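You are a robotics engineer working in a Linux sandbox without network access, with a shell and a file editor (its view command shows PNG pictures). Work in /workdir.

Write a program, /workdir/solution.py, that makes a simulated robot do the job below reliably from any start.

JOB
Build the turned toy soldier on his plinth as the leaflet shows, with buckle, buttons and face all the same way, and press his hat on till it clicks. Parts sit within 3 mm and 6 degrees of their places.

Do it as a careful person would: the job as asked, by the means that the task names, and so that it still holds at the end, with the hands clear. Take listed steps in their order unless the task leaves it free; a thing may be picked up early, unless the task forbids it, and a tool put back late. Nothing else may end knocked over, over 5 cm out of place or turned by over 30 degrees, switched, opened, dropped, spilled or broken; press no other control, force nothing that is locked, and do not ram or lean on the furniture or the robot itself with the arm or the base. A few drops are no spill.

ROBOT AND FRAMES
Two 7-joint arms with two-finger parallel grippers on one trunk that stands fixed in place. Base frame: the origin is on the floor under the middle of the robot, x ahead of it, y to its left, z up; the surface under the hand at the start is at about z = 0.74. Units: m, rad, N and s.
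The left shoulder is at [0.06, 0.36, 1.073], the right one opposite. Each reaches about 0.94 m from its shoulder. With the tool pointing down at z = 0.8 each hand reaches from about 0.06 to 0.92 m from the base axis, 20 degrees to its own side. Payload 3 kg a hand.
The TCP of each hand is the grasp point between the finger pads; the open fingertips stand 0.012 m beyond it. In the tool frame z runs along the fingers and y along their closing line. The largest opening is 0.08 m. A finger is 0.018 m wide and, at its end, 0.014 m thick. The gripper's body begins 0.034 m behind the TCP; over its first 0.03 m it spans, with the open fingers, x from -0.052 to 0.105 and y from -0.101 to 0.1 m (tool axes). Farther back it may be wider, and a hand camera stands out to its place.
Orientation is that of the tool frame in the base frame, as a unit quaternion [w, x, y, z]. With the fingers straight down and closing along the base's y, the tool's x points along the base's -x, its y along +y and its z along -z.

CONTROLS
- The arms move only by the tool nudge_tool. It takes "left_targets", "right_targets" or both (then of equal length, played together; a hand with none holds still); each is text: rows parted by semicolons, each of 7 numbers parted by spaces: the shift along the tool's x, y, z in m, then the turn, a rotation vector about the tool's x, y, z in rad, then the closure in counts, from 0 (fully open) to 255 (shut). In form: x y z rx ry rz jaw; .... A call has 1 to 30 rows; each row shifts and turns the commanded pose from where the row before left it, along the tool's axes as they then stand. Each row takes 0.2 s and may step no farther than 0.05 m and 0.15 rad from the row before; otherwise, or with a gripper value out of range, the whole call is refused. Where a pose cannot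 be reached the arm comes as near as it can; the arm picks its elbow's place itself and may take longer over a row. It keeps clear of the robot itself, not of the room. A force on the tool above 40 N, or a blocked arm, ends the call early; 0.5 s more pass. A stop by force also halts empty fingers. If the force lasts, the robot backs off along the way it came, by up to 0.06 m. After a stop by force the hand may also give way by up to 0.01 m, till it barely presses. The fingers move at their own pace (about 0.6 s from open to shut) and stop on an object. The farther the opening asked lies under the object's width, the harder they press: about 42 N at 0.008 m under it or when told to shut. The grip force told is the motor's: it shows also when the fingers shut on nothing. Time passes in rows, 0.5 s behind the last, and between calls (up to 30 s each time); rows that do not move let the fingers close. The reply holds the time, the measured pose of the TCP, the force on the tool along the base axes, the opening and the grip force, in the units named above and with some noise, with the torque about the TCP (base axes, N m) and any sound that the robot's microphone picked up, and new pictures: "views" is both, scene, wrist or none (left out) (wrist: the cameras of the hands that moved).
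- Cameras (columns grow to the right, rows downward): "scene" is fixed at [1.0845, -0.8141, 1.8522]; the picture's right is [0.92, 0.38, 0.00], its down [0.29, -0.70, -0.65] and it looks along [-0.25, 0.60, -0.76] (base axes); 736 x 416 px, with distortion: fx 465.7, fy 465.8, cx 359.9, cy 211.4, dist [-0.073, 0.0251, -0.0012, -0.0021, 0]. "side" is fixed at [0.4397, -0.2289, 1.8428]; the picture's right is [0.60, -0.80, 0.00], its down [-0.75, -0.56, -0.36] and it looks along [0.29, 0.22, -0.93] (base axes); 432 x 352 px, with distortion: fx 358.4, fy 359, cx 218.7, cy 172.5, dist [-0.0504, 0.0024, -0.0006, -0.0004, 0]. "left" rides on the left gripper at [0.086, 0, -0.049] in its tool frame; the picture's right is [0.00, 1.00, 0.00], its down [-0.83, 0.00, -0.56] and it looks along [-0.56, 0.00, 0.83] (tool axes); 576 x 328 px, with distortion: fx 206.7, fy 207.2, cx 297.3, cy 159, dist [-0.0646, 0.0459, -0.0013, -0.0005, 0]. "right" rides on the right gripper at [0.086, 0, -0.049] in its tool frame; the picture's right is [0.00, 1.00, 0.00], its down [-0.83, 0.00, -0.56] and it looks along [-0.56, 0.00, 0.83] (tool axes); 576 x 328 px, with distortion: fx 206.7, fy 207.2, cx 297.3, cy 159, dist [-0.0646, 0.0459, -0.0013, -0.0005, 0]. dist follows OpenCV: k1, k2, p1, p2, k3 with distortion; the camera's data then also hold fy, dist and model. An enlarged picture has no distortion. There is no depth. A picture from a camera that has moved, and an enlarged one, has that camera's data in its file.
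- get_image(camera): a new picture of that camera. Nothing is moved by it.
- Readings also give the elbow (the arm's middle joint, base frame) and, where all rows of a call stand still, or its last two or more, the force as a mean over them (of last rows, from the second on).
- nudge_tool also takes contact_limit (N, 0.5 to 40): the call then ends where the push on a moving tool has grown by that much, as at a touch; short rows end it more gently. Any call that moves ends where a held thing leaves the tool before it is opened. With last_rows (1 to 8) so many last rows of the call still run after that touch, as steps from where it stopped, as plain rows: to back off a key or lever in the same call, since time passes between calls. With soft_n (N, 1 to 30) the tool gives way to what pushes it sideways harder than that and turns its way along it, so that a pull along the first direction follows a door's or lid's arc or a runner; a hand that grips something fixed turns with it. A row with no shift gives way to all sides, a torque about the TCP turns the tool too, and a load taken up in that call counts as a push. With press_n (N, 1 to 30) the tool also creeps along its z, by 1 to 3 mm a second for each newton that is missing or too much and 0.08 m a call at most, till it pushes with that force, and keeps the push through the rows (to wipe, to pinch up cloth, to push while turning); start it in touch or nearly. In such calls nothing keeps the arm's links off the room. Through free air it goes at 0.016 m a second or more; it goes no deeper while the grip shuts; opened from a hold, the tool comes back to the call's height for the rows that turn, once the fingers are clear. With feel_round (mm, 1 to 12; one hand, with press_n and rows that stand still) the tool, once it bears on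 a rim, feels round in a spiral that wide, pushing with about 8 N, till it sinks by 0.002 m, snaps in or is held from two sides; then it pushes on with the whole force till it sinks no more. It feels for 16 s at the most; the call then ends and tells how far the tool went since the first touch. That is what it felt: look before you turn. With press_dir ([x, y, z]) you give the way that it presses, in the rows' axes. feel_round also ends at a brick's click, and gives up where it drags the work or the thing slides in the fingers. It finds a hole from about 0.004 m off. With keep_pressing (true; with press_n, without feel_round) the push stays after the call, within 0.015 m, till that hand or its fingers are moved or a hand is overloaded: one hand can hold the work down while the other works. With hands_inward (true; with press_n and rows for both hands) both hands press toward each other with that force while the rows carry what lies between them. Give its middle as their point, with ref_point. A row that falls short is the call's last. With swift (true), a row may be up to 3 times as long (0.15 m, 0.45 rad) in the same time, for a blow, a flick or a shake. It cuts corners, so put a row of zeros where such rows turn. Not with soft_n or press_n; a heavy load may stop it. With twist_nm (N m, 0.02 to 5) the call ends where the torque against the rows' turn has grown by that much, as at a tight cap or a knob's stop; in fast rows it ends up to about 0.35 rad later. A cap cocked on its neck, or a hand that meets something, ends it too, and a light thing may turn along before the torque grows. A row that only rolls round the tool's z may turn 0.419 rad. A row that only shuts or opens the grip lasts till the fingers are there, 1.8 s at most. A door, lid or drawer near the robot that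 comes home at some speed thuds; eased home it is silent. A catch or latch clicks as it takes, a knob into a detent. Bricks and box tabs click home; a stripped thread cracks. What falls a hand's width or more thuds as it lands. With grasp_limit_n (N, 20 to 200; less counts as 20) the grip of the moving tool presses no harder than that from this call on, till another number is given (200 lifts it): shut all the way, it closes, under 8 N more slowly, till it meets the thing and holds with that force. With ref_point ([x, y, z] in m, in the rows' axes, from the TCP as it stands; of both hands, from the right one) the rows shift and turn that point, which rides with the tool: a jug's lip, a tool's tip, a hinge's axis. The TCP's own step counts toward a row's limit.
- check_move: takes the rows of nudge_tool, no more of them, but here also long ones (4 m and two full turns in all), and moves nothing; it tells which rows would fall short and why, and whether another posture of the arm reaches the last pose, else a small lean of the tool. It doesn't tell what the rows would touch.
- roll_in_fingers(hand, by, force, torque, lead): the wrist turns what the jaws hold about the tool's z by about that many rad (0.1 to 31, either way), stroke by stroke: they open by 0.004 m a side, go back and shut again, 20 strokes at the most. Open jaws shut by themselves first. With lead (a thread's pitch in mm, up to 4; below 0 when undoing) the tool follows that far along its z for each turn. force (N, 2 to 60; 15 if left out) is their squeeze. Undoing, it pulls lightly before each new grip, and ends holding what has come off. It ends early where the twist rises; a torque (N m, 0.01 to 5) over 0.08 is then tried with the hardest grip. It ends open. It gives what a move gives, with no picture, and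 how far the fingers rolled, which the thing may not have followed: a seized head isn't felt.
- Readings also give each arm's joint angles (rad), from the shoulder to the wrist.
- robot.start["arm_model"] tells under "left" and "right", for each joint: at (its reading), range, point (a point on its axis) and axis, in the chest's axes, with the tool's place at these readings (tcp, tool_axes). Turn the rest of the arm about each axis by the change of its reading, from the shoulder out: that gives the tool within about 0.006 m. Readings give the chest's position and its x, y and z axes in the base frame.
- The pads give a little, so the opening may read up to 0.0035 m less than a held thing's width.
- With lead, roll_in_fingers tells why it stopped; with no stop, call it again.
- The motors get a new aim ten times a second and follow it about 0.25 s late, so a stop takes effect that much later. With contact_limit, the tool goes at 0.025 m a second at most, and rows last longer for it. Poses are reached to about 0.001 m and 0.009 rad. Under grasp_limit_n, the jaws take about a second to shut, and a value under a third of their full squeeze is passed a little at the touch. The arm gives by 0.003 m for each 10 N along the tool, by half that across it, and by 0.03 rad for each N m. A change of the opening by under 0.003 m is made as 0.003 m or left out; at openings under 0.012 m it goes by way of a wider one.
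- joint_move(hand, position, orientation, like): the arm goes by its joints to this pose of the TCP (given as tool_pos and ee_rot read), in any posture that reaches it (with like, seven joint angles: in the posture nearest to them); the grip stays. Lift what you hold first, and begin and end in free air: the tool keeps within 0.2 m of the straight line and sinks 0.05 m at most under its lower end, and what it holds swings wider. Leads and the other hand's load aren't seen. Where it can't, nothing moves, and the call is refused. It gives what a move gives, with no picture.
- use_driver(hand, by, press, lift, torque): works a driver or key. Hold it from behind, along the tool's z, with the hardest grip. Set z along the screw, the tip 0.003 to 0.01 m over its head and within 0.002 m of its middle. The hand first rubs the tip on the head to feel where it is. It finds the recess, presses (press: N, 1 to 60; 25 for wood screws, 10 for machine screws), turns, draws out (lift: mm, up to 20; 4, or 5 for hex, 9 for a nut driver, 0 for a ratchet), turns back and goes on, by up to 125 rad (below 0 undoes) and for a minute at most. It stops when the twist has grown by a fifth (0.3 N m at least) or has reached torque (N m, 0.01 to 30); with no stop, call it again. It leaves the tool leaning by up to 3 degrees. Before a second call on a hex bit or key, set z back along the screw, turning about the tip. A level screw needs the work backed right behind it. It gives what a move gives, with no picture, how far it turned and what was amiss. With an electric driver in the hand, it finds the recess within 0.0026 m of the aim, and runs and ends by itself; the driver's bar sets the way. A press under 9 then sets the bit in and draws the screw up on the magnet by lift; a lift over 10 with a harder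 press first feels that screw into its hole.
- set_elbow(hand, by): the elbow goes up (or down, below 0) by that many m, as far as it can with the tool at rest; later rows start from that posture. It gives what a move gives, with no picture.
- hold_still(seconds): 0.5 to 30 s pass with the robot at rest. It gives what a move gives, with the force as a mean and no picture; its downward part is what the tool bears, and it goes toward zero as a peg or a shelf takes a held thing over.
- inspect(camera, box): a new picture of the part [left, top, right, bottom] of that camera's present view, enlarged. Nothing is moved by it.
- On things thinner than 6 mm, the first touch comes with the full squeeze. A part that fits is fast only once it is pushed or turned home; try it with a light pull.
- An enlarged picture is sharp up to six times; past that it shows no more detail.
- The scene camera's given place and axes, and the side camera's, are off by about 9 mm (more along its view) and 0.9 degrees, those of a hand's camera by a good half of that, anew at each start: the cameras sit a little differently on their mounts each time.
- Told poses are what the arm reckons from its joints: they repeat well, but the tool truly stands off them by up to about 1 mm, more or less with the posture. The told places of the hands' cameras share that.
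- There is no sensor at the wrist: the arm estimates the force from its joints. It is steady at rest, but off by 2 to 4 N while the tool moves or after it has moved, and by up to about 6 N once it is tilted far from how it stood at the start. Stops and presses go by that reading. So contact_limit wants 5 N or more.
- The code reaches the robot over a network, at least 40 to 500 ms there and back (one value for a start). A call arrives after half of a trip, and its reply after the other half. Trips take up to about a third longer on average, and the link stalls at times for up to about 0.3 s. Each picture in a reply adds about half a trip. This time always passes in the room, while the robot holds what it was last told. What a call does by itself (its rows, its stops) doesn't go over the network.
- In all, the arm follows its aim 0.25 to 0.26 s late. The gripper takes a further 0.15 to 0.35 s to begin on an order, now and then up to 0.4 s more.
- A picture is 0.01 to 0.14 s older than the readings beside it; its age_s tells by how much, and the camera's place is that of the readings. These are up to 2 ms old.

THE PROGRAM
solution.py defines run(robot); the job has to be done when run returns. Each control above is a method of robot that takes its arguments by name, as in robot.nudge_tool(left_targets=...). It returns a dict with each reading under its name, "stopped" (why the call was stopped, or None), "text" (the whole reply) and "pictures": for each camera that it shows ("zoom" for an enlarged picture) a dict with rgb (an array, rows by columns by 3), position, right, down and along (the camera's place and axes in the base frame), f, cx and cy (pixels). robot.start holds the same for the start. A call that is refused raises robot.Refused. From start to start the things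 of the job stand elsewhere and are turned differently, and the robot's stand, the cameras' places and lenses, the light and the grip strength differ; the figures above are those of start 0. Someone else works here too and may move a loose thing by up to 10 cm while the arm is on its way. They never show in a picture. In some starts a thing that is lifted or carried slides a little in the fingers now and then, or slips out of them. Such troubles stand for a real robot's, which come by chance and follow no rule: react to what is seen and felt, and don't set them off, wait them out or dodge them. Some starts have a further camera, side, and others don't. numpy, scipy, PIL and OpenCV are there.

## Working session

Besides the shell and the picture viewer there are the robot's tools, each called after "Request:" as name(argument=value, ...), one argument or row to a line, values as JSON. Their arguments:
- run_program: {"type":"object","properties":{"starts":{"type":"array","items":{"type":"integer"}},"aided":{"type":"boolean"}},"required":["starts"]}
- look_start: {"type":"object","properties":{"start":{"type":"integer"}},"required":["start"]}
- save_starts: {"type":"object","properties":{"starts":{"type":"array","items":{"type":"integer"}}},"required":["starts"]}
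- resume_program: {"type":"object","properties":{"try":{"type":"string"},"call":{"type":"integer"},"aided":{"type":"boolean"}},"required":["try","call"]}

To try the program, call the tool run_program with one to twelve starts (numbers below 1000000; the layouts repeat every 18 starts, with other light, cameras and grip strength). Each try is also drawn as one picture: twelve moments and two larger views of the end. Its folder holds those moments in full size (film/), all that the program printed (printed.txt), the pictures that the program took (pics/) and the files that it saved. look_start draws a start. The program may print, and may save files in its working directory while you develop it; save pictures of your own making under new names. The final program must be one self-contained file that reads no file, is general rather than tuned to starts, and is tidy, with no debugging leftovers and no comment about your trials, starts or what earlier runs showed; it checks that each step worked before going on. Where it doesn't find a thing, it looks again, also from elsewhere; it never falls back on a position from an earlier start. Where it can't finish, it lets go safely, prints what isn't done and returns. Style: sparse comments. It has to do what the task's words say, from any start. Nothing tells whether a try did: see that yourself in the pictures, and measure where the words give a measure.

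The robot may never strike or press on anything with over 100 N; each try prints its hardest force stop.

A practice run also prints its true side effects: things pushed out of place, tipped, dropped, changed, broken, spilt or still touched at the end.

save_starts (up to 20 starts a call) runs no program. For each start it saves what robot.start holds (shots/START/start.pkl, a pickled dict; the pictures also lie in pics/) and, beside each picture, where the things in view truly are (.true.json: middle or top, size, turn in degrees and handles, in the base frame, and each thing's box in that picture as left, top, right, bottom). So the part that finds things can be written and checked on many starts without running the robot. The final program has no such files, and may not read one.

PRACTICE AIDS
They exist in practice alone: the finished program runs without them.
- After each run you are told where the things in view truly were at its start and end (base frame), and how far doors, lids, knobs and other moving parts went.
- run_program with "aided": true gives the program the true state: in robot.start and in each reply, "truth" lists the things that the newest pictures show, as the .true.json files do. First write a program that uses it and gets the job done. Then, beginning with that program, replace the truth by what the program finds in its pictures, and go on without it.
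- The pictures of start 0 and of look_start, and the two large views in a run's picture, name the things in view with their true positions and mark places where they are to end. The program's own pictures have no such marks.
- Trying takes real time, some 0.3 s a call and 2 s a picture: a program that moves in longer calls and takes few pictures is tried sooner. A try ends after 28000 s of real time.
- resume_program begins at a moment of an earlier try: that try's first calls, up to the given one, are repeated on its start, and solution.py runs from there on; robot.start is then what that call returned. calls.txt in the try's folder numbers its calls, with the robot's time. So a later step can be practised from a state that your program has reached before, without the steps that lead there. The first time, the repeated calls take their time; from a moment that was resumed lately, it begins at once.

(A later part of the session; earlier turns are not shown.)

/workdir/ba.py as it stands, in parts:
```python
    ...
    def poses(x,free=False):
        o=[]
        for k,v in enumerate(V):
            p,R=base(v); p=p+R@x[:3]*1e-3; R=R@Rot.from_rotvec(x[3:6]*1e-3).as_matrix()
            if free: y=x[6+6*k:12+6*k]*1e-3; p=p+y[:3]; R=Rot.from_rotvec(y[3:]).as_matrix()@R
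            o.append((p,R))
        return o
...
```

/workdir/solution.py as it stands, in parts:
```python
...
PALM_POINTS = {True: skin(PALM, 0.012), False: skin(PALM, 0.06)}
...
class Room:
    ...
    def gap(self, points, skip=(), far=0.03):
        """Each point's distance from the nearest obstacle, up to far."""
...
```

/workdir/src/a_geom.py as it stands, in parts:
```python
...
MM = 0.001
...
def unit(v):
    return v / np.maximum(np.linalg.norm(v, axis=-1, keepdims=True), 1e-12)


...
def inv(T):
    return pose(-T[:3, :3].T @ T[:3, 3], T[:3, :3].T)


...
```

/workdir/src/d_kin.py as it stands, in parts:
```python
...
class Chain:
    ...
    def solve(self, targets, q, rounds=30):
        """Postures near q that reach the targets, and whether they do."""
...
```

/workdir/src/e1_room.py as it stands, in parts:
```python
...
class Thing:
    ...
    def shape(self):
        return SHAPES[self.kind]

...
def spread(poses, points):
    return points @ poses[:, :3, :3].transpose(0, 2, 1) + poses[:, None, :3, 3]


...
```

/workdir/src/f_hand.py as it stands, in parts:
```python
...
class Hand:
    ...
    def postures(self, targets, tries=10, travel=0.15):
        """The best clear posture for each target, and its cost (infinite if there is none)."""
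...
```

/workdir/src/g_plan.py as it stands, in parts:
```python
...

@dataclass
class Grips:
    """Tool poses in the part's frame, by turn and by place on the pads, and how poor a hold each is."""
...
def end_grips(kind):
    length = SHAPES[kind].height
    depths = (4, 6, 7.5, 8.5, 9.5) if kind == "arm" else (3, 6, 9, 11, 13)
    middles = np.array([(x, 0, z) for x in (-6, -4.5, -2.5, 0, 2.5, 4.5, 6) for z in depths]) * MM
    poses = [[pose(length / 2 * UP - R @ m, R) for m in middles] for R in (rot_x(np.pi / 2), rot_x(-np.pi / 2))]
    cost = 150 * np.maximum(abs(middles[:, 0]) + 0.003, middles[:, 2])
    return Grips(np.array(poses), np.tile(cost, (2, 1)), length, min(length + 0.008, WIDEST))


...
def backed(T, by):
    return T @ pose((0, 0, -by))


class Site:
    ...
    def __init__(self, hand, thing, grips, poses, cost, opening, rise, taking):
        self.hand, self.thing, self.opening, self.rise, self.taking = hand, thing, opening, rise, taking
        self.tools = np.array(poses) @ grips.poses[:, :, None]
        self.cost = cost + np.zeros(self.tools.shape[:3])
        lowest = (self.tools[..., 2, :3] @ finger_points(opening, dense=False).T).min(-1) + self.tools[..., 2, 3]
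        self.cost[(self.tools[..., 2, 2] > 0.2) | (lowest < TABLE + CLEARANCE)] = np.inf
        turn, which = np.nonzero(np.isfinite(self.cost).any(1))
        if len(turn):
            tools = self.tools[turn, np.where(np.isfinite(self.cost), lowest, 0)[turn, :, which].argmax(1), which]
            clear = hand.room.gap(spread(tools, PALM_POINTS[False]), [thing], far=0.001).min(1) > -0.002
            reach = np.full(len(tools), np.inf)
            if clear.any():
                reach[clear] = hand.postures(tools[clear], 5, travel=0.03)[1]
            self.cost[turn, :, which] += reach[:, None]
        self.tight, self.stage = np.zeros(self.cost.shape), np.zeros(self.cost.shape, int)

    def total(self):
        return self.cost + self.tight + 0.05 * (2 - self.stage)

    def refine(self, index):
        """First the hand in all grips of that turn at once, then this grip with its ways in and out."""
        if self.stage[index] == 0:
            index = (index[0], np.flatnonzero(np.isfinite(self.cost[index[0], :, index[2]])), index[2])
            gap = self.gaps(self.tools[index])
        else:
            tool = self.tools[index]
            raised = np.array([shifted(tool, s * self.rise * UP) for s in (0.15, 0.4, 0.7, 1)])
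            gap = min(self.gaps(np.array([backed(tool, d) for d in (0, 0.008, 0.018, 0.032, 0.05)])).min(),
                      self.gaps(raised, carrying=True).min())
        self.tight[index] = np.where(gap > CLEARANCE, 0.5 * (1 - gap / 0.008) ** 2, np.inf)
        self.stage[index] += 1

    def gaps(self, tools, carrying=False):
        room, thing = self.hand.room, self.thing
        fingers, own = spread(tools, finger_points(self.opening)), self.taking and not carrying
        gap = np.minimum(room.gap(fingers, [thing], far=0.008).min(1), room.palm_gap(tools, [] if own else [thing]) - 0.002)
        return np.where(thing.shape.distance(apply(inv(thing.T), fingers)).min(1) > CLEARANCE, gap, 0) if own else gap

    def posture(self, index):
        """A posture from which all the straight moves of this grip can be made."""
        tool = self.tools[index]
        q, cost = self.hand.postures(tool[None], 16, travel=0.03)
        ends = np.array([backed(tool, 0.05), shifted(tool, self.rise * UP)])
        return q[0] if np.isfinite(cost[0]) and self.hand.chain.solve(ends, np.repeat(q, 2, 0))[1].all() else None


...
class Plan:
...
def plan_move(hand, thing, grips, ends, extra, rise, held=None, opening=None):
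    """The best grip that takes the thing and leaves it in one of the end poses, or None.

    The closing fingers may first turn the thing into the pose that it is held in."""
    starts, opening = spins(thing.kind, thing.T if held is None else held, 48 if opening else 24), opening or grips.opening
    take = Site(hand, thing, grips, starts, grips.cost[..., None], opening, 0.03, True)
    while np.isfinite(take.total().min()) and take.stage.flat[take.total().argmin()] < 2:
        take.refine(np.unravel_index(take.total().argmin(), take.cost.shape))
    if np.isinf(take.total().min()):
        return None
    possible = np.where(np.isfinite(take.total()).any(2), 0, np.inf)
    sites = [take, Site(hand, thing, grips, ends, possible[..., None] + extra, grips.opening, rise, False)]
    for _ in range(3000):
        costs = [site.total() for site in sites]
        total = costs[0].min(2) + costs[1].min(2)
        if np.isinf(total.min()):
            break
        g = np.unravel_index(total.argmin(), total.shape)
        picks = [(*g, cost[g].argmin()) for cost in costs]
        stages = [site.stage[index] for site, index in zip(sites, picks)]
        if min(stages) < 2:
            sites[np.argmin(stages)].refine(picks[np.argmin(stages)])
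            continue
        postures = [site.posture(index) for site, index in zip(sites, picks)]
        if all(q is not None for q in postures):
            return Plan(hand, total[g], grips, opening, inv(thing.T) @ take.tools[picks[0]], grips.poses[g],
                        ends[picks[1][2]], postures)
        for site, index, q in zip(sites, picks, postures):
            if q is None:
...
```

```bash
cd /workdir; python3 - <<'E'
p='src/g_plan.py'; s=open(p).read()
s=s.replace('''depths = (4, 6, 7.5, 8.5, 9.5) if kind == "arm" else (3, 6, 9, 11, 13)
    middles = np.array([(x, 0, z) for x in (-6, -4.5, -2.5, 0, 2.5, 4.5, 6) for z in depths]) * MM''','''depths = (5, 7, 8, 9, 10) if kind == "arm" else (3, 6, 9, 11, 13)
    middles = np.array([(x, 0, z) for x in (-7, -6, -5, -4, -2, 0, 2, 4, 5, 6, 7) for z in depths]) * MM''')
s=s.replace("48 if opening else 24","72 if opening else 24")
a=s.index('        turn, which = np.nonzero'); b=s.index('        self.tight, self.stage')
s=s[:a]+'''        turn, which = np.nonzero(np.isfinite(self.cost).any(1))
        tools = self.tools[turn, np.where(np.isfinite(self.cost), lowest, 0)[turn, :, which].argmax(1), which]
        clear = hand.room.gap(spread(tools, PALM_POINTS[False]), [thing], far=0.001).min(1) > -0.002
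        tools[:, :3, 3] += 0.005 * unit(hand.chain.shoulder - tools[:, :3, 3])
        self.q, reach = np.zeros((*self.cost.shape[::2], 7)), np.full(len(tools), np.inf)
        if clear.any():
            self.q[turn[clear], which[clear]], reach[clear] = hand.postures(tools[clear], 5, travel=0.03)
        self.cost[turn, :, which] += reach[:, None]
'''+s[b:]
s=s.replace('''            gap = self.gaps(self.tools[index])
''','''            gap = self.gaps(self.tools[index])
            gap *= self.hand.chain.solve(self.tools[index], np.tile(self.q[index[::2]], (len(gap), 1)), 12)[1]
''')
s=s.replace('''                      self.gaps(raised, carrying=True).min())
''','''                      self.gaps(raised, carrying=True).min())
            gap *= self.hand.chain.solve(np.array([backed(tool, 0.05), raised[-1]]), np.tile(self.q[index[::2]], (2, 1)))[1].all()
''')
a=s.index('    def posture(self, index)'); b=s.index('@dataclass\nclass Plan')
s=s[:a].rstrip()+'\n\n\n'+s[b:]
a=s.index('        if min(stages) < 2:'); b=s.index('    return None\n\n\ndef plan_step')
s=s[:a]+'''        if min(stages) == 2:
            return Plan(hand, total[g], grips, opening, inv(thing.T) @ take.tools[picks[0]], grips.poses[g],
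                        ends[picks[1][2]], [site.q[index[::2]] for site, index in zip(sites, picks)])
        sites[np.argmin(stages)].refine(picks[np.argmin(stages)])
'''+s[b:]
open(p,'w').write(s)
E
sed -i 's/^ELBOW_STRAIGHTEST = .*/ELBOW_STRAIGHTEST = 0.52/' src/b_const.py
export OMP_NUM_THREADS=1 OPENBLAS_NUM_THREADS=1; (timeout 550 python3 pt.py 0 1 2 3 4 5 6 > v/o1.txt 2>&1 &  timeout 550 python3 pt.py 7 8 10 11 12 13 14 > v/o2.txt 2>&1; wait); cat v/o1.txt v/o2.txt
```

```text
0 22s leg 1.4/-70°/1 | [shift 1.9 w21 o28 1s]
1 24s [shift 2.2 w49 o59 1s] | [shift 1.5 w21 o59 4s] | [shift 3.7 w72 o80 1s]
2 17s [shift 1.7 w21 o35 1s] | [shift 2.1 w21 o28 1s]
3 29s boot 1.4/-70°/1 | [shift 3.2 w72 o80 1s] | [shift 3.0 w72 o80 13s]
4 31s leg 1.6/-80°/6 | [shift 3.2 w72 o80 9s] | [shift 1.8 w13 o20 1s]
5 33s [shift 2.0 w13 o20 10s] | [shift 2.3 w21 o28 1s]
6 19s boot 1.9/-70°/6 | [shift 2.2 w49 o59 1s] | arm 2.0/90°/6
7 20s [shift 2.1 w49 o59 2s] | [shift 3.5 w13 o26 3s]
8 37s [shift 3.0 w26 o34 3s] | boot 1.6/-70°/12 | leg 1.4/50°/1 | [shift 1.8 w13 o20 11s] | [shift 1.9 w21 o28 0s]
10 29s [shift 1.2 w49 o59 2s] | [shift 2.9 w72 o80 2s]
11 18s boot 1.4/-70°/1 | arm 1.3/-80°/12
12 17s [shift 3.3 w72 o80 1s] | [shift 2.5 w13 o20 3s]
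13 19s [shift 2.8 w21 o28 0s] | [shift 1.6 w21 o28 1s]
14 27s [shift 1.5 w13 o20 11s] | [shift 3.4 w21 o28 0s]
```

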